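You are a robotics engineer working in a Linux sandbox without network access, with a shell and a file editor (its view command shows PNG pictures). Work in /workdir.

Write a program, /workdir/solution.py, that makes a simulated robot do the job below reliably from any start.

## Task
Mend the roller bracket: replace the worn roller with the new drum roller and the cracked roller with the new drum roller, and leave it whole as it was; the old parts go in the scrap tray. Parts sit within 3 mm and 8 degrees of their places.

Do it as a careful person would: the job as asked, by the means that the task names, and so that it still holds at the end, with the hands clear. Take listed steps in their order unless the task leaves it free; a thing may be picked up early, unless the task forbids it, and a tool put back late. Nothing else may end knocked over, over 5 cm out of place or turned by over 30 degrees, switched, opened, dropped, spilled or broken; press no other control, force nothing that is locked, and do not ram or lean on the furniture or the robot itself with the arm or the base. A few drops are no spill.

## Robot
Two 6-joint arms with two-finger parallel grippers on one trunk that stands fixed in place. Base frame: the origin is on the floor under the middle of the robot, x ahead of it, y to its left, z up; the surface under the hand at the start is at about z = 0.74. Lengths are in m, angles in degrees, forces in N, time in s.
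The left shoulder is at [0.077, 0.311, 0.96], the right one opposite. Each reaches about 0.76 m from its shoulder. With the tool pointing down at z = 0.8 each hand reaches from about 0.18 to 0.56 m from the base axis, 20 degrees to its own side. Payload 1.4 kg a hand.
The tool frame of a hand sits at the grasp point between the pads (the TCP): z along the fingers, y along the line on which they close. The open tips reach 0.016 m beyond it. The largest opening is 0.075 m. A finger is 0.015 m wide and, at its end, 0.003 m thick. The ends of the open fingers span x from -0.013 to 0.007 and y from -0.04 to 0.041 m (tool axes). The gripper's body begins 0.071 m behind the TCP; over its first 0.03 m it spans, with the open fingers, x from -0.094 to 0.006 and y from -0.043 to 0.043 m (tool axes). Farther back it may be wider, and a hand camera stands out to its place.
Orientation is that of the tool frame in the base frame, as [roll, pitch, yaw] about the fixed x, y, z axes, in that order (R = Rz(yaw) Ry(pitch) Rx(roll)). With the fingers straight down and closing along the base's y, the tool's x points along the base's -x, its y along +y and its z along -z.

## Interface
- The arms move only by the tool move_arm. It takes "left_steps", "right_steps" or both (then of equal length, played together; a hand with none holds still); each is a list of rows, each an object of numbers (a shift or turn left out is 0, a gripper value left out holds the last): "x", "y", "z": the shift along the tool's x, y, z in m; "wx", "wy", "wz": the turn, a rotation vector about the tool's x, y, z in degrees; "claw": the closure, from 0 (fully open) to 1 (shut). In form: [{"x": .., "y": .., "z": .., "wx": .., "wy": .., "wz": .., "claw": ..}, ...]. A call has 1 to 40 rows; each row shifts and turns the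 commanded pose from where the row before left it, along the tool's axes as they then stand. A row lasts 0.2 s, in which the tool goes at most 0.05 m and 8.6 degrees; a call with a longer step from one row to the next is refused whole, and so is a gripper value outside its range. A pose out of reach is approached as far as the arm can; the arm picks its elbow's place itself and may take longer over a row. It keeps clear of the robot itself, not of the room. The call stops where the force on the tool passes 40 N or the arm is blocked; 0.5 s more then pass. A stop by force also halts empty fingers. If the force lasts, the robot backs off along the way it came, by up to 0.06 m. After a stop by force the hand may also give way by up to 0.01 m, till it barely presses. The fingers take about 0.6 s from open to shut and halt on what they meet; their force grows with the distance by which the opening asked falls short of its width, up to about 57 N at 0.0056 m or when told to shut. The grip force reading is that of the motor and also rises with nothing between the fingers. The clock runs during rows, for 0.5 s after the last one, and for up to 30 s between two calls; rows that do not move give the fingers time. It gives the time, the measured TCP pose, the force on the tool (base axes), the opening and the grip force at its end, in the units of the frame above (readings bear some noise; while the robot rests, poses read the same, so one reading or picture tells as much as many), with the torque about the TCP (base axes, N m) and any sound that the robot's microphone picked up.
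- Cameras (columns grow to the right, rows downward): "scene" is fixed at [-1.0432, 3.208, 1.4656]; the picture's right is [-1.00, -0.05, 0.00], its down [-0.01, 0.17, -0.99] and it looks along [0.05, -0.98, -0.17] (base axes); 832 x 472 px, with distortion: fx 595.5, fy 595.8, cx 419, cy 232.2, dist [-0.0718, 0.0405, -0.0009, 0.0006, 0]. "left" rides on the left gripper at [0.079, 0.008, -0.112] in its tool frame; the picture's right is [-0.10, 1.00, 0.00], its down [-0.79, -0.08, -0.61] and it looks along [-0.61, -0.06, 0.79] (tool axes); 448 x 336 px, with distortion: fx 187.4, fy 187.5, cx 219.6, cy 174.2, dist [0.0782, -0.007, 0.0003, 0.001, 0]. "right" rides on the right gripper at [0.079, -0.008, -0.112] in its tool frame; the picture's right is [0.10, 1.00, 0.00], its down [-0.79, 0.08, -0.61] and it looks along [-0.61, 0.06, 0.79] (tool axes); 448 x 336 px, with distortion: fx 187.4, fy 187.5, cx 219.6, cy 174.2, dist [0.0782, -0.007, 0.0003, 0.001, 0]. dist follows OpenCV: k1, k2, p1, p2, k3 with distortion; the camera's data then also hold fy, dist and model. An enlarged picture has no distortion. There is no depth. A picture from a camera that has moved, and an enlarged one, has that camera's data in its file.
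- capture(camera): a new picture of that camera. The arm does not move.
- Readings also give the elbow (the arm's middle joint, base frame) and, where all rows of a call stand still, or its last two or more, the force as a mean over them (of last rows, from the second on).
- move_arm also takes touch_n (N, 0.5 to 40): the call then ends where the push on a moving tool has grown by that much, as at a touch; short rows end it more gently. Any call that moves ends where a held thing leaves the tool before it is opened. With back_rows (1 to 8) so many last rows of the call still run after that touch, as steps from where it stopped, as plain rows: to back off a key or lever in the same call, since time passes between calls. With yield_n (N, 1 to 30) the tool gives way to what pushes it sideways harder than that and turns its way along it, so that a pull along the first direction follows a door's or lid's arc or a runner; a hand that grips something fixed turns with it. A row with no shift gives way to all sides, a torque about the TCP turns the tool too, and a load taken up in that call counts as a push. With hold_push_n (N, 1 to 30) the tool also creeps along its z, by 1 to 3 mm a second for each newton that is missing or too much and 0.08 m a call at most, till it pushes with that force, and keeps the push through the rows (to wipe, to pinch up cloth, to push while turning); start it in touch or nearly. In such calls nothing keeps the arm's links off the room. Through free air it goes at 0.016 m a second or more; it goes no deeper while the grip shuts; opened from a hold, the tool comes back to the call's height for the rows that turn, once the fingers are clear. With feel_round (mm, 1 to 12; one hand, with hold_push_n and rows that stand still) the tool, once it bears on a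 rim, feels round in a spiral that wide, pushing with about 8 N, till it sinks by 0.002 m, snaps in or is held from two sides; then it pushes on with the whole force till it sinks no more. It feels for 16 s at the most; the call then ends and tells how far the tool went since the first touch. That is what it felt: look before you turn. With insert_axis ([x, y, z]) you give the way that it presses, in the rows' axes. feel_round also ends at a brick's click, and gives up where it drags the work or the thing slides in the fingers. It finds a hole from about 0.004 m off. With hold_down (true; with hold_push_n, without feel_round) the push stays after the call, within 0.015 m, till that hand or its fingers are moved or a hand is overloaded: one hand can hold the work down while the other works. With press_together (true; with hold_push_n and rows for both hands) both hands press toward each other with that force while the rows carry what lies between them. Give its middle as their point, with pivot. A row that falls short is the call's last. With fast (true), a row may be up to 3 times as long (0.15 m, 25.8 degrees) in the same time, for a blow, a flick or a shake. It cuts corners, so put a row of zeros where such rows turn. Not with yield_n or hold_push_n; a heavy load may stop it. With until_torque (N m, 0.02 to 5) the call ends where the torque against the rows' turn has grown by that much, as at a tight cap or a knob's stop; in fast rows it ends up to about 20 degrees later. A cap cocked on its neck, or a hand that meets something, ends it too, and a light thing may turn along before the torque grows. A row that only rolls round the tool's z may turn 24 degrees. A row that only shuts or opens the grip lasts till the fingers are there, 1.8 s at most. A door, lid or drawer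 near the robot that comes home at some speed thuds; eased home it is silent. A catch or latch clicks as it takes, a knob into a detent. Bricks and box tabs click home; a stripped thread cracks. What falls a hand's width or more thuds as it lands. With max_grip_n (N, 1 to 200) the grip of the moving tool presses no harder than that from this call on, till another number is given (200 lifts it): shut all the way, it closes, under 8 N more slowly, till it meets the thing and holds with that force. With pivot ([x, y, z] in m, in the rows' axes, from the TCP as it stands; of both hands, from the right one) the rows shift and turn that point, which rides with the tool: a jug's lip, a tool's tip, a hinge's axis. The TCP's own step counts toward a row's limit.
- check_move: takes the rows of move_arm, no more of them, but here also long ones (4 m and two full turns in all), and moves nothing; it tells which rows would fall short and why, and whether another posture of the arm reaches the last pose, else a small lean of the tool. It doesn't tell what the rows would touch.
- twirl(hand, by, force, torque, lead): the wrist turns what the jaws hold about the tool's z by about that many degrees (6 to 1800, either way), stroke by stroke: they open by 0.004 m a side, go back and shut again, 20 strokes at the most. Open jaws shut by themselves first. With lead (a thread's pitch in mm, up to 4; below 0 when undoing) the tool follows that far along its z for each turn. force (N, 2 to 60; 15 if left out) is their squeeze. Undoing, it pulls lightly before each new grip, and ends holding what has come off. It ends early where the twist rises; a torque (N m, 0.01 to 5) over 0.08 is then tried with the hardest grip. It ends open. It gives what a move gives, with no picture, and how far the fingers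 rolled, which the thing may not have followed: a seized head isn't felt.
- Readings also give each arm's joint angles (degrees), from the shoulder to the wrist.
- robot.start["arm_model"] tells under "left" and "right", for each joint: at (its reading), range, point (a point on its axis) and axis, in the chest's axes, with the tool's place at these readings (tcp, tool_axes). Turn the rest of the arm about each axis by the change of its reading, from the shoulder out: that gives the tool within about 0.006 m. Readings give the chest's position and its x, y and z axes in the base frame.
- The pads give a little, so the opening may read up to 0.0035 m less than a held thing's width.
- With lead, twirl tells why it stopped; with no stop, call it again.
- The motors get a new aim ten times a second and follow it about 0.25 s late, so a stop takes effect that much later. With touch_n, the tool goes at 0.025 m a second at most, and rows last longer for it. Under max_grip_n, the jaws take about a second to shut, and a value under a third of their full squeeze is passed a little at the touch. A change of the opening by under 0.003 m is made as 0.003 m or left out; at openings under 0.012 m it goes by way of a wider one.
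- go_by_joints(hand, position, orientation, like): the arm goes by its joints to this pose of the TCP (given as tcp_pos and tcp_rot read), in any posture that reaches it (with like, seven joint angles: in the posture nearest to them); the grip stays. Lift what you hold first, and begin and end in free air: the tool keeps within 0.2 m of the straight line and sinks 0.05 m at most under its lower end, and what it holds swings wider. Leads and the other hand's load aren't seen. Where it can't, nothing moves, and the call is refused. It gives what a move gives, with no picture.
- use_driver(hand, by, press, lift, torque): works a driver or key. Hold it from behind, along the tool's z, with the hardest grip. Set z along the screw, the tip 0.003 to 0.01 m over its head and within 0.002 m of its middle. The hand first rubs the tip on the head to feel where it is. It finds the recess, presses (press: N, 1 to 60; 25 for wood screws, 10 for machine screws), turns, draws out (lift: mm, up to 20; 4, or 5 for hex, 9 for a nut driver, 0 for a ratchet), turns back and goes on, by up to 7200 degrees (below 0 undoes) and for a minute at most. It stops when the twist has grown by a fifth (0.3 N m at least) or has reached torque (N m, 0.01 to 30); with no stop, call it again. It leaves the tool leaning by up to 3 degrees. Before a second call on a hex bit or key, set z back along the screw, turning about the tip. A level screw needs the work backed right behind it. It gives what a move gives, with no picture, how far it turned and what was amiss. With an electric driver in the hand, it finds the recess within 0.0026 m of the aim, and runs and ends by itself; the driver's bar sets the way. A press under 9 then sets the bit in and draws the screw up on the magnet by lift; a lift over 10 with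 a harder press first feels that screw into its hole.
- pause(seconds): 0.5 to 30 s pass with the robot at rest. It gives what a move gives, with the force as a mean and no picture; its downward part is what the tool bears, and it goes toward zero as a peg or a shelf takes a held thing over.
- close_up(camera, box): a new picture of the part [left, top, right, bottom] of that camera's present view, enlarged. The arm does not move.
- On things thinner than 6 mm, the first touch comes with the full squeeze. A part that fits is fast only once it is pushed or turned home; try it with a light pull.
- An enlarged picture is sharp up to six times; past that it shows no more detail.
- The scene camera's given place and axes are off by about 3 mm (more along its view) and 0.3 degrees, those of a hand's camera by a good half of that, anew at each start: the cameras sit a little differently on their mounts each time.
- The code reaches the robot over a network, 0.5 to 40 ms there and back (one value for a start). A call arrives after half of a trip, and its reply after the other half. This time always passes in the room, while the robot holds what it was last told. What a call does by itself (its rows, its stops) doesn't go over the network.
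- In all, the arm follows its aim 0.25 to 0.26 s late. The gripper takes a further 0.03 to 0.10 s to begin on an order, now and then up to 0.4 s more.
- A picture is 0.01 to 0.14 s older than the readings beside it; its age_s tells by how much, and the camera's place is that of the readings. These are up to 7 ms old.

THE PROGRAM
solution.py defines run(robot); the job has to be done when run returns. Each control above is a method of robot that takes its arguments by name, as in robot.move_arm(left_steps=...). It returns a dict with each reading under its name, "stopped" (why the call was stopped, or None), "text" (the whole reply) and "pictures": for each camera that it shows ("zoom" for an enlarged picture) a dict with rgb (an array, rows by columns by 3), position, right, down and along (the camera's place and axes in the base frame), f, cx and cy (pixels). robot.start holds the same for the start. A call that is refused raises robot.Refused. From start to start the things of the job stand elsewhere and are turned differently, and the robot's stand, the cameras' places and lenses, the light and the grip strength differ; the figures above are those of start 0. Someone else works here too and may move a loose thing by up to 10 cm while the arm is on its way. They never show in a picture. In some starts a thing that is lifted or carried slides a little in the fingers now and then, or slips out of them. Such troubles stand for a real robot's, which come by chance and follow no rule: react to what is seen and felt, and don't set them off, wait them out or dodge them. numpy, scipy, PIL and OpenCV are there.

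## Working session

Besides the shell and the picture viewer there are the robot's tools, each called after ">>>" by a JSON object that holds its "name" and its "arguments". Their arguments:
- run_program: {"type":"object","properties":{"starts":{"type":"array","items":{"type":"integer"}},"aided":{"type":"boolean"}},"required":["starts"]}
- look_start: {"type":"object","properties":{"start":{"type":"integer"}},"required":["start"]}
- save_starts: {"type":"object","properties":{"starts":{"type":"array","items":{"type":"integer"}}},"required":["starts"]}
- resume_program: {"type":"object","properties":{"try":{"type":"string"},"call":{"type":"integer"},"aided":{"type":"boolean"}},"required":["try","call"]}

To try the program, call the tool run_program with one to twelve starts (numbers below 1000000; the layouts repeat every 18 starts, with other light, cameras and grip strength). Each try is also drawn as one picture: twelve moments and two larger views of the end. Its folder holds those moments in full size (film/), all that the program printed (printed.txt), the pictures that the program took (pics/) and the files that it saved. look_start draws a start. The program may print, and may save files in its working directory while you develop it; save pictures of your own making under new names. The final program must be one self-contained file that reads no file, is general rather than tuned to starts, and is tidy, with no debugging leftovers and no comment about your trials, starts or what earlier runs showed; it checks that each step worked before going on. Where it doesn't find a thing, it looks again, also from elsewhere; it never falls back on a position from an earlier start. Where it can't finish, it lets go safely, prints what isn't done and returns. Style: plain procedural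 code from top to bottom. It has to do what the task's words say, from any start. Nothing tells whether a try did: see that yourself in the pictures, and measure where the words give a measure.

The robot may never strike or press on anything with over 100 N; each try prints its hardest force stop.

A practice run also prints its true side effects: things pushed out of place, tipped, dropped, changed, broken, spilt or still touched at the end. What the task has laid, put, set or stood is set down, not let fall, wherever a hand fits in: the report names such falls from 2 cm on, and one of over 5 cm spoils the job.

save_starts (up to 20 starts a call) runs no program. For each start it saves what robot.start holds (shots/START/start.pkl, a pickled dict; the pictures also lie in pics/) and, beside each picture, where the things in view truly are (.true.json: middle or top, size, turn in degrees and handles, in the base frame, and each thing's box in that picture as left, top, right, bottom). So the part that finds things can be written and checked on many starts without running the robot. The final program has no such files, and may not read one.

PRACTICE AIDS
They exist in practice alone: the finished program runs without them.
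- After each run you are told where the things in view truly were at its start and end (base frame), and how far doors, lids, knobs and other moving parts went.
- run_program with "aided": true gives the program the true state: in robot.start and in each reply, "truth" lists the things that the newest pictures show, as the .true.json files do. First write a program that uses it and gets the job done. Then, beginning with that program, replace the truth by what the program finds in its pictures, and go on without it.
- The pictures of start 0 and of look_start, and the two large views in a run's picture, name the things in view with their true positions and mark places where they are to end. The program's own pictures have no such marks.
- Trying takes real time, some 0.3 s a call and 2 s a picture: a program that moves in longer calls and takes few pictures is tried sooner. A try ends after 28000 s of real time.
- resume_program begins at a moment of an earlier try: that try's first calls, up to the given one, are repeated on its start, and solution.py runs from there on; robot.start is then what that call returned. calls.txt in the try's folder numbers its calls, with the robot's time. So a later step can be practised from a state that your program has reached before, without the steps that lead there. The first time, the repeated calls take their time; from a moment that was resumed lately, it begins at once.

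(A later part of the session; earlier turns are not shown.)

```bash
cd /workdir; cat src/s3*.py src/s4*.py
```

```text
# ------------------------------------------------------------------------------------ shapes
# A shape has edges (points with their direction), barrels (upright cylinders, whose outline
# depends on the eye) and solids (convex bodies that hide edges).

def circle(radius, z, count=40):
    angle = np.arange(count) * 2 * np.pi / count
    cos, sin, zero = np.cos(angle), np.sin(angle), np.zeros(count)
    return np.column_stack([radius * cos * MM, radius * sin * MM, zero + z * MM, -sin, cos, zero])


def line(start, end, count):
    start, way = np.array(start, float), np.subtract(end, start)
    part = (np.arange(count)[:, None] + 0.5) / count
    return np.hstack([(start + way * part) * MM, np.tile(way / norm(way), (count, 1))])


def solid(points):
    return np.unique(ConvexHull(points).equations.round(6), axis=0)


def drum(*profile):
    return solid(np.vstack([circle(radius, z, 16)[:, :3] for radius, z in profile]))


def barrel(radius, low, high):
    return np.array([0, 0, low, 0, 0, high, radius]) * MM


def make_shape(edges, barrels=(), solids=()):
    return dict(edges=np.vstack(edges), barrels=list(barrels), solids=list(solids))


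def placed(shape, pose):
    edges = shape["edges"]
    return make_shape([np.hstack([apply(pose, edges[:, :3]), edges[:, 3:] @ pose[:3, :3].T])],
                      [np.r_[apply(pose, b[:3]), apply(pose, b[3:6]), b[6]] for b in shape["barrels"]],
                      [planes @ inv(pose) for planes in shape["solids"]])


def joined(shapes):
    return make_shape([shape["edges"] for shape in shapes],
                      [b for shape in shapes for b in shape["barrels"]],
                      [s for shape in shapes for s in shape["solids"]])


def hidden(points, eye, solids, margin):
    """Which points have a solid, grown by margin, between them and the eye."""
    out = np.zeros(len(points), bool)
    for planes in solids:
        here = points @ planes[:, :3].T + planes[:, 3] - margin
        there = planes[:, :3] @ eye + planes[:, 3] - margin
        part = here / np.where(np.abs(here - there) < 1e-12, 1e-12, here - there)
        enter = np.where((here > 0) & (there <= 0), part, 0).max(1)
        leave = np.where((here <= 0) & (there > 0), part, 1).min(1)
        out |= (enter < leave) & ~((here > 0) & (there > 0)).any(1)
    return out


def outline(shape, eye):
    """All edges of a shape as they lie for an eye in the shape's frame."""
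    edges = [shape["edges"]]
    for tube in shape["barrels"]:
        low, high, radius = tube[:3], tube[3:6], tube[6]
        axis = (high - low) / norm(high - low)
        toward = eye - low - axis * ((eye - low) @ axis)
        cos = min(1, radius / norm(toward))
        toward /= norm(toward)
        for side in (1, -1):
            out = radius * (cos * toward + side * np.sqrt(1 - cos * cos) * np.cross(axis, toward))
            edges.append(line((low + out) / MM, (high + out) / MM, 4 + int(norm(high - low) / 0.004)))
    return np.vstack(edges)


# ------------------------------------------------------------------------------------ pictures

def camera_frame(picture):
    axes = np.array([picture["right"], picture["down"], picture["along"]]).T
    return frame(Rotation.from_matrix(axes).as_matrix(), picture["position"])


def project(view, points):
    local = (np.asarray(points) - view["frame"][:3, 3]) @ view["frame"][:3, :3]
    depth = np.maximum(local[..., 2], 1e-3)
    x, y = local[..., 0] / depth, local[..., 1] / depth
    if "dist" in view:
        k1, k2, p1, p2, _ = view["dist"]
        r2 = np.minimum(x * x + y * y, 4)
        k = 1 + k1 * r2 + k2 * r2 * r2
        x, y = (x * k + 2 * p1 * x * y + p2 * (r2 + 2 * x * x),
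                y * k + p1 * (r2 + 2 * y * y) + 2 * p2 * x * y)
    return np.stack([view["cx"] + view["f"] * x, view["cy"] + view.get("fy", view["f"]) * y], -1)


def make_view(picture):
    """A picture with its tone (brightness, warmth, purpleness) and its edge tensor."""
    view = dict(picture)
    red, green, blue = cv2.split(np.log(cv2.GaussianBlur(view["rgb"].astype(np.float32), (0, 0), 0.9) + 15))
    view["tone"] = cv2.merge([(red + green + blue) / 3, 1.5 * cv2.GaussianBlur(red - blue, (0, 0), 0.6),
                              cv2.GaussianBlur(red + blue - 2 * green, (0, 0), 0.6)])
    dx = cv2.Sobel(view["tone"], cv2.CV_32F, 1, 0) / 8
    dy = cv2.Sobel(view["tone"], cv2.CV_32F, 0, 1) / 8
    view["tensor"] = cv2.merge([(dx * dx).sum(2), (dx * dy).sum(2), (dy * dy).sum(2)])
    grain = np.sqrt(np.percentile(view["tensor"][..., 0] + view["tensor"][..., 2], 40))
    view["knee"] = 3 * grain + 0.004
    view["maps"] = {}
    return view


def aim_view(hand, view):
    """Place a view's camera, and the gripper that blocks it, by what is known of the hand."""
    view["tool"] = frame(hand["tilt"] @ view["read"][:3, :3], view["read"][:3, 3] + hand["shift"])
    view["frame"] = view["tool"] @ frame(place=-hand["mount"]) @ inv(view["read"]) @ camera_frame(view)
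    view["gripper"] = [apply(view["tool"], corners) for corners in gripper_corners(view["width"])]
    view["screens"] = [solid(corners) for corners in view["gripper"]]
    return view


def take_view(hand, centre=None, radius=None):
    """A new picture from the hand: whole, or enlarged about a ball at centre."""
    camera = hand["camera"]
    if centre is None:
        picture = ask(hand, "capture", camera=hand["name"])["pictures"][hand["name"]]
    else:
        camera["frame"] = where(hand) @ frame(place=-hand["mount"]) @ camera["in_tool"]
        size = np.array(camera["rgb"].shape[1::-1])
        rim = project(camera, centre + radius * circle(1000, 0, 8)[:, :3] @ camera["frame"][:3, :3].T)
        half = np.minimum(max(np.ptp(rim, axis=0).max() / 2, 38), size / 2 - 1)
        middle = np.clip((rim.min(0) + rim.max(0)) / 2, half, size - half)
        box = [int(edge) for edge in (*(middle - half), *(middle + half))]
        picture = ask(hand, "close_up", camera=hand["name"], box=box)["pictures"]["zoom"]
    view = make_view(picture)
    view.update(read=hand["pose"], width=hand["width"])
    return aim_view(hand, view)


def open_pixels(view):
    """Where the gripper does not block the picture."""
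    mask = np.ones(view["rgb"].shape[:2], np.uint8)
    for corners in view["gripper"]:
        corners = np.vstack([corners, *((corners + corner) / 2 for corner in corners)])
        cv2.fillConvexPoly(mask, cv2.convexHull(project(view, corners).astype(np.int32)), 0)
    reach = 2 * int(view["f"] / 45) + 1
    return cv2.erode(mask, np.ones((reach, reach)))


def seen_edges(view, shape, pose, screens):
    """The shape's edge points that show in the view, with their pixels and their normals."""
    eye = apply(inv(pose), view["frame"][:3, 3])
    edges = outline(shape, eye)
    points = apply(pose, edges[:, :3])
    pixels = project(view, points)
    shown = np.all((pixels > 3) & (pixels < np.array(view["rgb"].shape[1::-1]) - 4), axis=1)
    shown[shown] = ~hidden(edges[shown, :3], eye, shape["solids"], -0.0003)
    shown[shown] = ~hidden(points[shown], view["frame"][:3, 3], screens, 0.0012)
    points, pixels = points[shown], pixels[shown]
    along = project(view, points + edges[shown, 3:] @ pose[:3, :3].T * 1e-4) - pixels
    return points, pixels, along[:, ::-1] * [-1, 1] / (norm(along, axis=1)[:, None] + 1e-12)


def edge_strength(view, tensor, nx, ny):
    """How surely (0 to 1) there is an edge with this normal, and its raw contrast."""
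    across = tensor[..., 0] * nx * nx + 2 * tensor[..., 1] * nx * ny + tensor[..., 2] * ny * ny
    clear = np.maximum(3 * across - 2 * (tensor[..., 0] + tensor[..., 2]), 0)
    return clear / (clear + view["knee"] ** 2), np.sqrt(np.maximum(across, 0))


def ridges(view, pixels, normals, reach):
    """Offsets and sureness of the picture's edges along each normal."""
    offsets = np.arange(-reach - 1, reach + 2)
    spots = (pixels[:, None] + normals[:, None] * offsets[None, :, None]).astype(np.float32)
    tensor = cv2.remap(view["tensor"], spots[..., 0], spots[..., 1], cv2.INTER_LINEAR)
    sure, raw = edge_strength(view, tensor, normals[:, :1], normals[:, 1:])
    before, here, after = raw[:, :-2], raw[:, 1:-1], raw[:, 2:]
    peak = (here >= before) & (here > after)
    fine = np.where(peak, 0.5 * (after - before) / np.maximum(2 * here - before - after, 1e-9), 0)
    return offsets[1:-1] + fine, peak * sure[:, 1:-1]


def agreement(view, shape, pose, screens):
    """The share of the shape's visible edges that the picture bears out; less if only few show."""
    _, pixels, normals = seen_edges(view, shape, pose, screens)
    if len(pixels) < 15:
        return 0.0
    offsets, sure = ridges(view, pixels, normals, 3)
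    return float((sure * np.exp(-0.5 * (offsets / 1.2) ** 2)).max(1).sum() / max(len(pixels), 55))


def fit(view, shape, pose, prior, leeway, screens, sigmas=(4, 2.5, 1.7, 1.2)):
    """Draw a pose to the picture's edges.  leeway is its likely error about the prior, along
    (mm) and about (degrees) the prior's own axes.  Gives the pose and its agreement."""
    own = np.kron(np.eye(2), prior[:3, :3].T)
    stiff = own / np.r_[np.multiply(leeway[:3], MM), np.radians(leeway[3:])][:, None]
    for sigma in sigmas:
        points, pixels, normals = seen_edges(view, shape, pose, screens)
        if len(points) < 15:
            return pose, 0.0
        offsets, sure = ridges(view, pixels, normals, int(3 * sigma + 3))
        slope = np.column_stack([((project(view, points + axis * 1e-5) - pixels) * normals).sum(1) / 1e-5
                                 for axis in np.eye(3)])
        jacobian = np.hstack([slope, np.cross(points - pose[:3, 3], slope)])
        local = apply(inv(pose), points)
        for _ in range(6):
            moved = ((project(view, apply(pose, local)) - pixels) * normals).sum(1)
            pull = sure * np.exp(-0.5 * ((offsets - moved[:, None]) / sigma) ** 2)
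            total = pull.sum(1)
            error = (pull * offsets).sum(1) / (total + 1e-9) - moved
            weight = total / (total + 0.25) / (2 * sigma * sigma)
            pose = advanced(pose, np.linalg.solve(
                jacobian.T @ (jacobian * weight[:, None]) + stiff.T @ stiff,
                jacobian.T @ (weight * error) + stiff.T @ stiff @ gap(prior, pose)))
    return pose, agreement(view, shape, pose, screens)


def edge_maps(view, blur):
    """For twelve directions, how much more edge there is near each pixel than around it."""
    if blur not in view["maps"]:
        maps = []
        for angle in np.arange(12) * np.pi / 12:
            sure = edge_strength(view, view["tensor"], np.cos(angle), np.sin(angle))[0]
            near = cv2.dilate(sure.astype(np.float32), np.ones((blur, blur)))
            near = cv2.GaussianBlur(near, (0, 0), 0.4 * blur)
            maps.append(near - 0.6 * cv2.GaussianBlur(near, (0, 0), 3 * blur))
        view["maps"][blur] = np.array(maps)
    return view["maps"][blur]


def sweep(view, shape, starts, reach, blur, keep, masked=True):
    """The likeliest poses when each start is slid up to reach across its own x-y plane."""
    maps = edge_maps(view, blur) * (open_pixels(view) if masked else 1)
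    maps = np.pad(maps, ((0, 0), (1, 1), (1, 1)))
    found = []
    for start in starts:
        points, _, normals = seen_edges(view, shape, start, ())
        if len(points) < 15:
            continue
        total = len(outline(shape, apply(inv(start), view["frame"][:3, 3])))
        share = min(1, len(points) / (0.45 * total))
        every = len(points) // 160 + 1
        points, normals = points[::every], normals[::every]
        pitch = 0.6 * blur * norm(points.mean(0) - view["frame"][:3, 3]) / view["f"]
        ticks = np.linspace(-reach, reach, 2 * int(reach / pitch) + 3)
        shifts = np.stack(np.meshgrid(ticks, ticks), -1) @ start[:3, :2].T
        pixels = np.rint(project(view, points + shifts[:, :, None]) + 1).astype(int)
        pixels = np.clip(pixels, 0, np.array(maps.shape[:0:-1]) - 1)
        direction = np.rint(np.arctan2(normals[:, 1], normals[:, 0]) * 12 / np.pi).astype(int) % 12
        score = maps[direction, pixels[..., 1], pixels[..., 0]].mean(2) * share
        peaks = score == cv2.dilate(score, np.ones((5, 5)))
        for index in np.argsort(-score[peaks])[:keep]:
            found.append((score[peaks][index], frame(place=shifts[peaks][index]) @ start))
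    best = []
    for _, pose in sorted(found, key=lambda entry: -entry[0]):
        if len(best) < keep and all(norm(gap(pose, other) * [1, 1, 1, 0, 0, 0.03]) > 0.004 for other in best):
            best.append(pose)
    return best


# ------------------------------------------------------------------------------------ models
# Parts have their origin in the middle of their underside.  The bracket has its origin on the
# table under its middle, x along it and y towards its flange.

SHAFTS = ((-125, 15), (125, 15))
IDLER = (0, -15)
SHAFT_TOP = 74
PLATE = 0.005
SEATS = {"roller": 21, "spacer": 55, "clip": 63}


def gripper_corners(width):
    """The corners of the convex pieces of the gripper, in the tool frame."""
    pieces = [[(x, y, z) for x in (-94, 8) for y in (-46, 46) for z in (-71, -104)],
              [(x, y, z) for x in (-75, 8) for y in (-46, 46) for z in (-62, -71)]]
    tip, knee, base = (4, -9.7, 2.4, 16), (4, -27.6, 7.3, -11.3), (7, -61, 24, -62)
    for side in (1, -1):
        for levels in ((tip, knee), (knee, base)):
            pieces.append([(x, side * (width / MM / 2 + y), z) for near, far, thick, z in levels
                           for x in (near, far) for y in (0, thick)])
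    return [np.array(piece) * MM for piece in pieces]


def finger_shape(width):
    edges = []
    for side in (1, -1):
        def at(x, y, z):
            return x, side * (width / MM / 2 + 0.17 + y), z
        edges += [line(at(4, 0.5, 16), at(4, 1.9, 16), 4), line(at(4, 2.4, 16), at(4, 7.3, -11.3), 12),
                  line(at(4, 7.3, -11.3), at(6, 17.5, -40), 12), line(at(4, 0, 16), at(-9.7, 0, 16), 6),
                  line(at(-9.7, 0, 16), at(-46.5, 0, -40), 20)]
    return make_shape(edges)


def roller_shape():
    edges = [circle(29, 9), circle(29, 25), circle(27.1, 27), circle(21.5, 27),
             circle(11, 34, 28), circle(6.25, 33, 20)]
    return make_shape(edges, [barrel(29, 9, 25), barrel(11, 27, 33)],
                      [drum((27, 7), (29, 9), (29, 25), (27, 27)), drum((11, 0), (11, 31))])


def spacer_shape():
    edges = [circle(12.5, 0.45, 36), circle(12.5, 6.6, 36), circle(7.4, 7, 20), circle(6.4, 6, 20)]
    return make_shape(edges, [barrel(12.5, 0.5, 6.5)], [drum((12.5, 0), (12.5, 5.5))])


def clip_shape():
    corners = [apply(upright(yaw=yaw), corner) for yaw in (0, 120, 240)
               for corner in ((2, 17.1, 0), (-2, 17.1, 0), (-8.02, 4.63, 0))]
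    top = UP * 8.42
    edges = [circle(5.7, 8.42, 16), circle(4.8, 7.75, 16)]
    for index, (start, end) in enumerate(zip(corners, corners[1:] + corners[:1])):
        count = 9 if index % 3 else 3
        edges += [line(start, end, count), line(start + top, end + top, count)]
        if index % 3 < 2:
            edges.append(line(start + UP, start + top - UP, 3))
    return make_shape(edges, [], [solid(np.vstack([corners, corners + top]) * [0.96, 0.96, 0.8] * MM)])


def frame_shape():
    """What never leaves the bracket: plate, flange, shafts, washers and the idler's stack."""
    edges = [line((60, -61.7, 5), (-60, -61.7, 5), 24), line((170, 62.8, 22), (-170, 62.8, 22), 64),
             line((170, 59.6, 5), (-170, 59.6, 5), 32)]
    for side in (1, -1):
        edges += [line((side * 169.7, 59.6, 5), (side * 169.7, -28, 5), 20),
                  line((side * 159, -39.2, 5), (side * 60, -61.7, 5), 22),
                  line((side * 169.7, 59.6, 5), (side * 169.7, 59.6, 22), 3)]
    shaft = make_shape([circle(2.65, SHAFT_TOP, 12), circle(13, 21, 24)],
                       [barrel(5.9, 22, 60), barrel(4.2, 63, 72)],
                       [drum((5.9, 21), (5.9, 61)), drum((4.2, 61), (4.2, 72)), drum((13, 18), (13, 21))])
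    idler = make_shape([circle(25, 26.9), circle(25, 49.6)], [],
                       [drum((25, 48.6), (25, 49.6)), drum((20, 26.9), (20, 49.6))])
    shapes = [make_shape(edges), placed(idler, seat(IDLER, 0)),
              placed(SHAPES["spacer"], seat(IDLER, SEATS["spacer"])),
              placed(SHAPES["clip"], seat(IDLER, SEATS["clip"]))]
    return joined(shapes + [placed(shaft, seat(spot, 0)) for spot in (*SHAFTS, IDLER)])


def seat(spot, height):
    return frame(place=np.array([*spot, height]) * MM)


SHAPES = {"roller": roller_shape(), "spacer": spacer_shape(), "clip": clip_shape()}
FRAME = frame_shape()
```

```bash
cd /workdir; cat src/s5*.py src/s6*.py
```

```text
# ------------------------------------------------------------------------------------ finding

GRID = 0.005
CELLS = np.stack(np.meshgrid(np.arange(0.1, 0.85, GRID), np.arange(-0.6, 0.7, GRID), indexing="ij"), -1)
TRAY_SIZE = np.array([0.21, 0.15])
TRAY_RIM = 0.03
TRAY_FLOOR = 0.004
# Where the left hand looks from (x, y, z, yaw, lean); the right hand mirrors it.
SURVEYS = (((0.33, 0.3, 0.98, 0, 0), (0.46, 0.3, 1.0, 0, 14), (0.35, 0.12, 1.02, -10, 11), (0.33, 0.08, 0.97, -20, 0)),
           ((0.42, 0.42, 0.94, 15, 10), (0.52, 0.3, 0.93, 0, 18), (0.48, 0.15, 0.94, -20, 15), (0.4, 0.02, 0.96, -35, 10)))


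def bracket_shape(world):
    """The bracket with the parts that are on its shafts."""
    return joined([FRAME] + [placed(SHAPES[part["kind"]], part["on_bracket"])
                             for part in world["parts"] if part["on_bracket"] is not None])


def best_fit(view, shape, starts, leeway, screens, sigmas=(4, 2.5, 1.7, 1.2)):
    fits = [fit(view, shape, start, start, leeway, screens, sigmas) for start in starts]
    return max(fits, key=lambda entry: entry[1], default=(None, 0.0))


def calibrate_mount(hand, view):
    """Find from the fingertips, if they show well, where the camera really sits."""
    shape, tool = finger_shape(view["width"]), view["tool"]
    starts = [tool @ frame(place=(x * MM, y * MM, 0)) for x in (-3, 0, 3) for y in (-3, 0, 3)]
    pose, score = best_fit(view, shape, starts, (3, 3, 3, 0.01, 0.01, 0.01), (), (5, 4, 3, 2, 1.5, 1.2))
    if score > 0.4:
        hand["mount"] = (inv(tool) @ pose)[:3, 3]


def search_bracket(world, view, yaws):
    """The bracket's best pose in a whole picture, wherever on the table it stands."""
    shape = bracket_shape(world)
    starts = [upright((x, y, TABLE), yaw) for x in (0.35, 0.5) for y in (-0.05, 0.1, 0.25) for yaw in yaws]
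    return best_fit(view, shape, sweep(view, shape, starts, 0.08, 5, 8), (30, 30, 20, 4, 4, 8),
                    view["screens"], (5, 4, 3, 2, 1.5, 1.2))


def refind_bracket(world, view, reach=0.05):
    shape, pose = bracket_shape(world), world["bracket"]
    starts = [pose @ upright(yaw=yaw) for yaw in (-5, 0, 5)]
    return best_fit(view, shape, sweep(view, shape, starts, reach, 5, 4), (20, 20, 15, 4, 4, 6),
                    view["screens"], (5, 4, 3, 2, 1.5, 1.2))


def calibrate_hands(world, sightings):
    """Solve for the bracket's place and each hand's tilt and shift from sightings of it."""
    hands = list(world["hands"].values())

    def errors(x):
        bracket = upright((x[0], x[1], TABLE), x[2])
        out = [x[3:] / np.tile([0.006] * 3 + [0.05] * 3, 2)]
        for hand, view, pose in sightings:
            own = x[3:9] if hand is hands[0] else x[9:]
            seen = advanced(view["read"], own) @ inv(view["tool"]) @ pose
            out.append(gap(seen, bracket) / ([0.002] * 3 + [0.008] * 3))
        return np.concatenate(out)

    start = np.r_[world["bracket"][:2, 3], yaw_of(world["bracket"]), np.zeros(12)]
    x = least_squares(errors, start, loss="soft_l1", x_scale="jac").x
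    world["bracket"] = upright((x[0], x[1], TABLE), x[2])
    for hand, own in zip(hands, (x[3:9], x[9:])):
        hand["shift"], hand["tilt"] = own[:3], spin(own[3:])


def top_view(view, height):
    """The view's tone over the table's cells at this height, and which of the cells it shows."""
    points = np.dstack([CELLS, np.full(CELLS.shape[:2], height)])
    pixels = project(view, points).astype(np.float32)
    ahead = (points - view["frame"][:3, 3]) @ view["frame"][:3, 2] > 0.05
    shown = cv2.remap(open_pixels(view), pixels[..., 0], pixels[..., 1], cv2.INTER_NEAREST) * ahead
    return cv2.remap(view["tone"], pixels[..., 0], pixels[..., 1], cv2.INTER_LINEAR), shown > 0


def wood_tone(view):
    """The tone of the bare table in this view: the commonest among the warm ones."""
    tone, shown = top_view(view, TABLE)
    tones = tone[shown]
    warm = tones[(tones[:, 1] > 0.2) & (tones[:, 2] < 0.3)]
    return np.median(warm if len(warm) > 20 else view["tone"].reshape(-1, 3), axis=0)


def search_tray(views, least):
    """The pose of the red scrap tray, x along its length, if that share of it shows; else None."""
    votes = np.zeros(CELLS.shape[:2], np.float32)
    for view in views:
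        tone, shown = top_view(view, TABLE + 0.8 * TRAY_RIM)
        off = tone - wood_tone(view)
        votes += shown * np.where((off[..., 2] > 0.4) & (off[..., 1] > 0), 1, -1)
    offsets = np.stack(np.meshgrid(*[np.arange(-30, 31) * GRID] * 2, indexing="ij"), -1)
    best, pose = 0, None
    for yaw in range(-90, 90, 3):
        out = (np.abs(offsets @ upright(yaw=yaw)[:2, :2]) - TRAY_SIZE / 2).max(-1)
        pattern = np.where(out < 0, 1, np.where(out < 0.015, -1, 0)).astype(np.float32)
        score = cv2.filter2D(np.sign(votes), -1, pattern, borderType=cv2.BORDER_CONSTANT) / np.abs(pattern).sum()
        if score.max() > best:
            best = score.max()
            pose = upright((*CELLS[np.unravel_index(score.argmax(), score.shape)], TABLE), yaw)
    return pose if best > least else None


def bare_table(views):
    """For each cell, how far it is to anything that was not seen to be bare table."""
    votes = np.zeros(CELLS.shape[:2])
    for view in views:
        tone, shown = top_view(view, TABLE)
        off = tone - wood_tone(view)
        bare = (np.abs(off[..., 1]) < 0.36) & (np.abs(off[..., 2]) < 0.13) & (off[..., 0] > -0.7)
        votes += shown * np.where(bare, 1, -1)
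    bare = cv2.medianBlur((votes > 0).astype(np.uint8), 3)
    return cv2.distanceTransform(np.pad(bare, 1), cv2.DIST_L2, 5)[1:-1, 1:-1] * GRID


def tone_on(view, shape, pose, points, screens=()):
    """The middling tone at those of a shape's own points that the view shows."""
    points = np.asarray(points)[:, :3]
    eye = view["frame"][:3, 3]
    shown = ~hidden(points, apply(inv(pose), eye), shape["solids"], -0.0005)
    shown &= ~hidden(apply(pose, points), eye, [*view["screens"], *screens], 0.001)
    if not shown.any():
        return np.full(3, np.nan)
    pixels = project(view, apply(pose, points[shown])).astype(np.float32)[None]
    return np.median(cv2.remap(view["tone"], pixels[..., 0], pixels[..., 1], cv2.INTER_LINEAR)[0], axis=0)


def is_blue(view, pose):
    """Whether the roller at pose has the blue hub of a new one."""
    return tone_on(view, SHAPES["roller"], pose, circle(9, 34, 16))[1] < -0.3


def search_spares(views):
    """The poses of the new rollers that these whole pictures show, the surest first."""
    shape = SHAPES["roller"]
    found = []
    for view in views:
        tone, shown = top_view(view, TABLE + 0.03)
        blue = CELLS[shown & (tone[..., 1] < -0.3)]
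        tiles = np.unique(np.round(blue / 0.06), axis=0) * 0.06
        starts = [upright((x, y, TABLE + TRAY_FLOOR)) for x, y in tiles]
        for start in sweep(view, shape, starts, 0.035, 3, 6):
            pose, score = fit(view, shape, start, start, (10, 10, 3, 1, 1, 0.1), view["screens"], (2, 1.5, 1.2))
            tyre = tone_on(view, shape, pose, circle(25, 27, 16))
            hub = tone_on(view, shape, pose, circle(9, 34, 16))
            if score > 0.35 and is_blue(view, pose) and tyre[1] > hub[1] + 0.3:
                found.append((score, pose))
    spares = []
    for _, pose in sorted(found, key=lambda entry: -entry[0]):
        if all(norm(pose[:2, 3] - other[:2, 3]) > 0.05 for other in spares):
            spares.append(pose)
    return spares


def look_over(hand, stances):
    """Whole pictures of the table from these stances on the hand's own side."""
    views, side = [], hand["side"]
    for x, y, z, yaw, lean in stances:
        glide(hand, [stance((x, side * y, z), side * yaw, lean)], 0.04, 8)
        if not hand["mount"].any():
            calibrate_mount(hand, take_view(hand, where(hand)[:3, 3], 0.055))
        views.append((hand, take_view(hand)))
    glide(hand, [resting_pose(hand)], 0.04, 8)
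    return views


def take_stock(world, views):
    """Fill the world with what the pictures show.  Tells what is still missing, if anything."""
    for hand, view in views:
        aim_view(hand, view)
    pose, score = None, 0
    for _, view in sorted(views, key=lambda entry: abs(entry[1]["frame"][1, 3])):
        if score < 0.5:
            pose, score = max((pose, score), search_bracket(world, view, range(0, 360, 8)),
                              key=lambda entry: entry[1])
    if score < 0.42:
        return "the bracket"
    world["bracket"] = upright((*pose[:2, 3], TABLE), yaw_of(pose))
    sightings = []
    for hand, view in views:
        pose, score = refind_bracket(world, view)
        if score > 0.38 and len(seen_edges(view, bracket_shape(world), pose, view["screens"])[0]) > 400:
            sightings.append((hand, view, pose))
    calibrate_hands(world, sightings)

    views = [aim_view(hand, view) for hand, view in views]
    world["bare"] = bare_table(views)
    world["tray"] = search_tray(views, 0.5)
    spares = search_spares(views)[:len(SHAFTS)]
    if world["tray"] is None:
        return "the scrap tray"
    if len(spares) < len(SHAFTS):
        return "a new roller"
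    world["parts"] += [make_part("new roller", upright((*pose[:2, 3], TABLE + TRAY_FLOOR))) for pose in spares]
    return None


def survey(world):
    """Look over the table with both hands, from more places if something is not found."""
    hands, views = world["hands"].values(), []
    for hand in hands:
        glide(hand, [resting_pose(hand)], 0.04, 8)
    for stances in SURVEYS:
        for hand in hands:
            views += look_over(hand, stances)
        missing = take_stock(world, views)
        if missing is None:
            return
    raise Trouble(f"{missing} was not found")


# ------------------------------------------------------------------------------------ planning

# By kind, in mm: radius, height, width in the jaws, opening to come in with, and where the lowest
# fingertip corners go: above the part's underside and short of its axis.
SIZES = {"roller": dict(radius=29, height=34, width=58, opening=75, above=9, short=5),
         "spacer": dict(radius=12.5, height=7, width=24.6, opening=44, above=1, short=3.5),
         "clip": dict(radius=17, height=9, width=26.5, opening=46, above=2, short=3.5),
         "pulley": dict(radius=25, height=34, width=50, opening=68, above=14, short=4)}
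LEANS = (15, 20, 25, 30, 35, 40)
RELAY = 8       # the strain that is worth passing a part from hand to hand


def make_part(name, pose=None, shaft=None):
    kind = name.split()[-1]
    part = dict(name=name, kind=kind, pose=pose, shaft=shaft, on_bracket=None, scrapped=False, known={})
    part.update({key: value * MM for key, value in SIZES[kind].items()})
    if shaft is not None:
        part["on_bracket"] = seat(SHAFTS[shaft], SEATS[kind])
    return part


def pose_of(world, part):
    return part["pose"] if part["on_bracket"] is None else world["bracket"] @ part["on_bracket"]


def loose_parts(world):
    return [part for part in world["parts"] if part["on_bracket"] is None and part["pose"] is not None]


def obstacles(world, spare=None):
    """What stands on the table as upright posts (x, y, radius, top), but for those at spare."""
    posts = []
    if world["bracket"] is not None:
        own = [(x, 61, 4, 22) for x in range(-170, 171, 17)] + [(x, 5, 55, 5) for x in range(-120, 121, 40)]
        own += [(*IDLER, 25, 50), (*IDLER, 17, SHAFT_TOP)] + [(*spot, 6, SHAFT_TOP) for spot in SHAFTS]
        posts += [(*apply(world["bracket"], (x * MM, y * MM, 0))[:2], radius * MM, TABLE + top * MM)
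                  for x, y, radius, top in own]
    if world["tray"] is not None:
        for along in np.linspace(-0.5, 0.5, 11):
            for spot in ((along, 0.5), (along, -0.5), (0.5, along), (-0.5, along)):
                posts.append((*apply(world["tray"], (*(TRAY_SIZE * spot), 0))[:2], 0.003, TABLE + TRAY_RIM))
    for part in world["parts"]:
        pose = pose_of(world, part)
        if pose is not None:
            posts.append((*pose[:2, 3], part["radius"], pose[2, 3] + part["height"]))
    posts = np.reshape(posts, (-1, 4))
    if spare is None:
        return posts
    return posts[(norm(posts[:, :2] - spare[:2], axis=1) > 0.004) & (posts[:, 3] > min(spare[2], TABLE + PLATE) + MM)]


def floor_at(world, spot):
    """The height of what a loose thing at this spot lies on."""
    x, y, _ = apply(inv(world["bracket"]), (*spot[:2], TABLE)) / MM
    if abs(x) < 170 and -62 + 0.23 * max(0, abs(x) - 60) < y < 60:
        return TABLE + PLATE
    in_tray = np.all(np.abs(apply(inv(world["tray"]), (*spot[:2], TABLE))[:2]) < TRAY_SIZE / 2)
    return TABLE + TRAY_FLOOR * in_tray


def hand_balls(pose, width):
    """The hand as balls (x, y, z, radius): the fingers first, then body, wrist and camera."""
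    half = width / MM / 2
    balls = [(x, side * (half + y), z, radius) for side in (1, -1)
             for x, y, z, radius in ((-1, 1, 10, 6), (-8, 3, -4, 13), (-16, 6, -26, 21), (-26, 10, -52, 28))]
    balls += [(-20, 0, -92, 42), (-62, 0, -92, 42), (-44, 0, -150, 42), (-44, 0, -205, 45),
              (35, 0, -118, 26), (86, 0, -121, 32)]
    balls = np.array(balls) * MM
    return np.column_stack([apply(pose, balls[:, :3]), balls[:, 3]])


def clearance(balls, posts):
    """The least gap between the balls and the posts."""
    aside = norm(balls[:, None, :2] - posts[:, :2], axis=2) - posts[:, 2]
    above = balls[:, None, 2] - posts[:, 3]
    return np.min(np.hypot(np.maximum(aside, 0), np.maximum(above, 0)) - balls[:, 3:], initial=1)


def strain(hand, pose, width, posts, rise=0.06):
    """How awkward it is for the hand to work at pose and to rise from it: infinite if it can't."""
    reach = pose[:2, 3] - hand["points"][0, :2]
    joints = np.array([-np.degrees(np.arctan2(reach[1], reach[0])), 35, 95, 35, 90, 0])
    cost = 0.0
    for height in (0, rise):
        joints, reached = inverse(hand, as_read(hand, raised(pose, height)), joints)
        margin = np.minimum(joints - hand["range"][:, 0], hand["range"][:, 1] - joints).min()
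        if not reached or margin < 5:
            return np.inf
        cost = max(cost, (max(0, 55 - joints[2]) / 14) ** 2 + (max(0, 15 - margin) / 6) ** 2)
    balls = hand_balls(pose, width)
    room = min(clearance(balls, posts), (balls[:, 0] - balls[:, 3]).min() - 0.145,
               (balls[8:, 2] - balls[8:, 3]).min() - TABLE)
    if room < 0.002:
        return np.inf
    return cost + (max(0, 0.022 - room) / 0.007) ** 2 + ((joints[4] - 90) / 14) ** 2 + (joints[5] / 70) ** 2


def grip_on(part, heading, lean):
    """The tool's pose in the part's frame.  A clip is taken by one corner and the side opposite."""
    aside = 0.0038 * (1 if round(heading) % 120 == 0 else -1) if part["kind"] == "clip" else 0
    return stance(apply(upright(yaw=heading), (-part["short"], aside, part["above"])), heading, lean)


def best_way(world, hand, part, ways):
    """Of these ways (the part's pose, the grip on it) the least awkward, after its strain."""
    best = (np.inf, None, None)
    for pose, grip in ways:
        tool = pose @ grip
        reach = tool[:2, 3] - hand["points"][0, :2]
        if -tool[:2, 0] @ reach > 0.35 * norm(reach):
            cost = strain(hand, tool, part["opening"], obstacles(world, pose[:3, 3]))
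            if cost < best[0]:
                best = (cost, pose, grip)
    return best


def best_grip(world, hand, part, pose, lean):
    step = 60 if part["kind"] == "clip" else 10
    return best_way(world, hand, part, [(pose, grip_on(part, heading, lean)) for heading in range(0, 360, step)])


def best_setting(world, hand, part, grip, target):
    """The best turn for a part in this grip at target.  On a shaft a clip keeps the target's turn."""
    step = 120 if part["kind"] == "clip" and target[2, 3] > TABLE + 0.01 else 10
    return best_way(world, hand, part, [(target @ upright(yaw=yaw), grip) for yaw in range(0, 360, step)])


def plan_grip(world, hand, part, target=None):
    """The strain and the grip that serve best for taking the part and setting it at target."""
    pose = pose_of(world, part)
    step = 60 if part["kind"] == "clip" else 360
    best = (np.inf, None)
    for lean in LEANS:
        for heading in range(0, 360, step):
            if part["kind"] == "clip":
                cost, _, grip = best_way(world, hand, part, [(pose, grip_on(part, heading, lean))])
            else:
                cost, _, grip = best_grip(world, hand, part, pose, lean)
            cost += ((lean - 20) / 9) ** 2
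            if cost < best[0] and target is not None:
                cost += best_setting(world, hand, part, grip, target)[0]
            if cost < best[0]:
                best = (cost, grip)
    return best


def plan_steadying(world, helper, pulley, other):
    """The grip on the idler pulley that leaves most room for the other hand, which works at other."""
    theirs = np.vstack([hand_balls(raised(other, height), 0.046) for height in (0, 0.04, 0.08)])
    best = (np.inf, None)
    for lean in LEANS + (45, 50):
        for heading in range(0, 360, 10):
            cost, pose, grip = best_way(world, helper, pulley, [(pose_of(world, pulley), grip_on(pulley, heading, lean))])
            if grip is not None:
                ours = hand_balls(pose @ grip, pulley["opening"])
                room = np.min(norm(ours[:, None, :3] - theirs[:, :3], axis=2) - ours[:, 3:] - theirs[:, 3])
                cost += (max(0, 0.04 - room) / 0.009) ** 2 + ((lean - 20) / 16) ** 2
                if cost < best[0]:
                    best = (cost, grip)
    if best[1] is None:
        raise Trouble("the other hand cannot reach the bracket to hold it down")
    return best[1]


def ease(world, hand, part, pose):
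    """The least strain with which the hand can take the part at pose."""
    return min(best_grip(world, hand, part, pose, lean)[0] + ((lean - 20) / 9) ** 2 for lean in LEANS[1::2])


def other_hand(world, hand):
    return next(other for other in world["hands"].values() if other is not hand)


def plan_route(world, part, target):
    """The hand that takes the part, its grip, and whether it has to pass the part on to the other."""
    hands = list(world["hands"].values())
    if part["kind"] == "clip" and part["on_bracket"] is not None:
        aside = (pose_of(world, part) - world["bracket"] @ seat(IDLER, 0))[1, 3]
        hands = [hand for hand in hands if hand["side"] * aside >= 0]
    routes = [(*plan_grip(world, hand, part, target), hand, False) for hand in hands]
    if target is not None and min(route[0] for route in routes) > RELAY:
        for hand in hands:
            cost, grip = plan_grip(world, hand, part)
            if grip is not None:
                cost += RELAY + ease(world, other_hand(world, hand), part, target)
                routes.append((cost, grip, hand, True))
    cost, grip, hand, relay = min(routes, key=lambda route: route[0])
    if cost == np.inf:
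        raise Trouble(f"the {part['name']} or its place is out of reach")
    return hand, grip, relay


def best_spot(world, hand, spots, costs, then=None):
    """The best pose for the held part among these spots, for this hand and for the hand then."""
    part = hand["held"]
    best = (np.inf, None)
    for index in np.argsort(costs)[:120]:
        if costs[index] < best[0]:
            target = upright(spots[index])
            cost, pose, _ = best_setting(world, hand, part, part["grip"], target)
            if then is not None and cost + costs[index] < best[0]:
                cost += ease(world, then, part, target)
            if cost + costs[index] < best[0]:
                best = (cost + costs[index], pose)
    if best[1] is None:
        raise Trouble(f"there is no free place for the {part['name']}")
    return best[1]


def room_at(world, spots):
    posts = obstacles(world)
    return (norm(spots[:, None, :2] - posts[:, :2], axis=2) - posts[:, 2]).min(1)


def spot_on_table(world, hand, then=None):
    """Where on bare table the hand best lays its part, for itself or for the hand then."""
    part = hand["held"]
    spots = CELLS[::4, ::4][world["bare"][::4, ::4] > part["radius"] + 0.02]
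    spots = spots[room_at(world, spots) > part["opening"] / 2 + 0.022]
    costs = norm(spots - where(hand)[:2, 3], axis=1) / 0.1
    if then is not None:
        costs += sum(np.maximum(norm(spots - each["points"][0, :2], axis=1) - 0.48, 0) / 0.03
                     for each in (hand, then))
    return best_spot(world, hand, np.column_stack([spots, np.full(len(spots), TABLE)]), costs, then)


def tray_spots(world):
    """The spots in the scrap tray where a roller fits, and the room round each."""
    spots = apply(world["tray"], [(x * MM, y * MM, TRAY_FLOOR) for x in range(-60, 61, 10) for y in (-24, -12, 0, 12, 24)])
    room = room_at(world, spots)
    if room.max() <= 0.038:
        raise Trouble("the scrap tray is full")
    return spots[room > 0.038], room[room > 0.038]


def spot_in_tray(world, hand):
    """Where in the scrap tray the hand best lays its roller: the first one at the far end."""
    spots, room = tray_spots(world)
    reach = norm(spots[:, :2] - hand["points"][0, :2], axis=1)
    costs = np.maximum(0.065 - room, 0) / 0.006
    if not any(part["scrapped"] for part in world["parts"]):
        costs += (np.maximum(np.median(reach) + 0.035 - reach, 0) / 0.012) ** 2
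    return best_spot(world, hand, spots, costs)


def travel(world, hand, goal):
    """Go to goal by way of the lowest level at which the hand and its load clear everything."""
    start, posts = where(hand), obstacles(world)
    ends = [start, goal]
    level = min(start[2, 3], goal[2, 3])
    for _ in range(20):
        ends = [raised(pose, max(0, level - pose[2, 3])) for pose in (start, goal)]
        room = 1
        for share in np.linspace(0, 1, 16)[1:-1]:
            pose = advanced(ends[0], gap(ends[1], ends[0]) * share)
            balls = hand_balls(pose, hand["width"])
            if hand["held"] is not None:
                part = hand["held"]
                balls = np.vstack([balls, [*apply(pose @ inv(part["grip"]), UP * part["height"] / 2),
                                           1.1 * part["radius"]]])
            room = min(room, clearance(balls, posts))
        if room > 0.014:
            break
        level += 0.01
    way = [pose for pose, end in zip(ends, (start, goal)) if pose[2, 3] > end[2, 3] + 0.001]
    glide(hand, way + [goal])


def park(world, hand):
    if norm(gap(resting_pose(hand), where(hand))[:3]) > 0.04:
        travel(world, hand, resting_pose(hand))
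```

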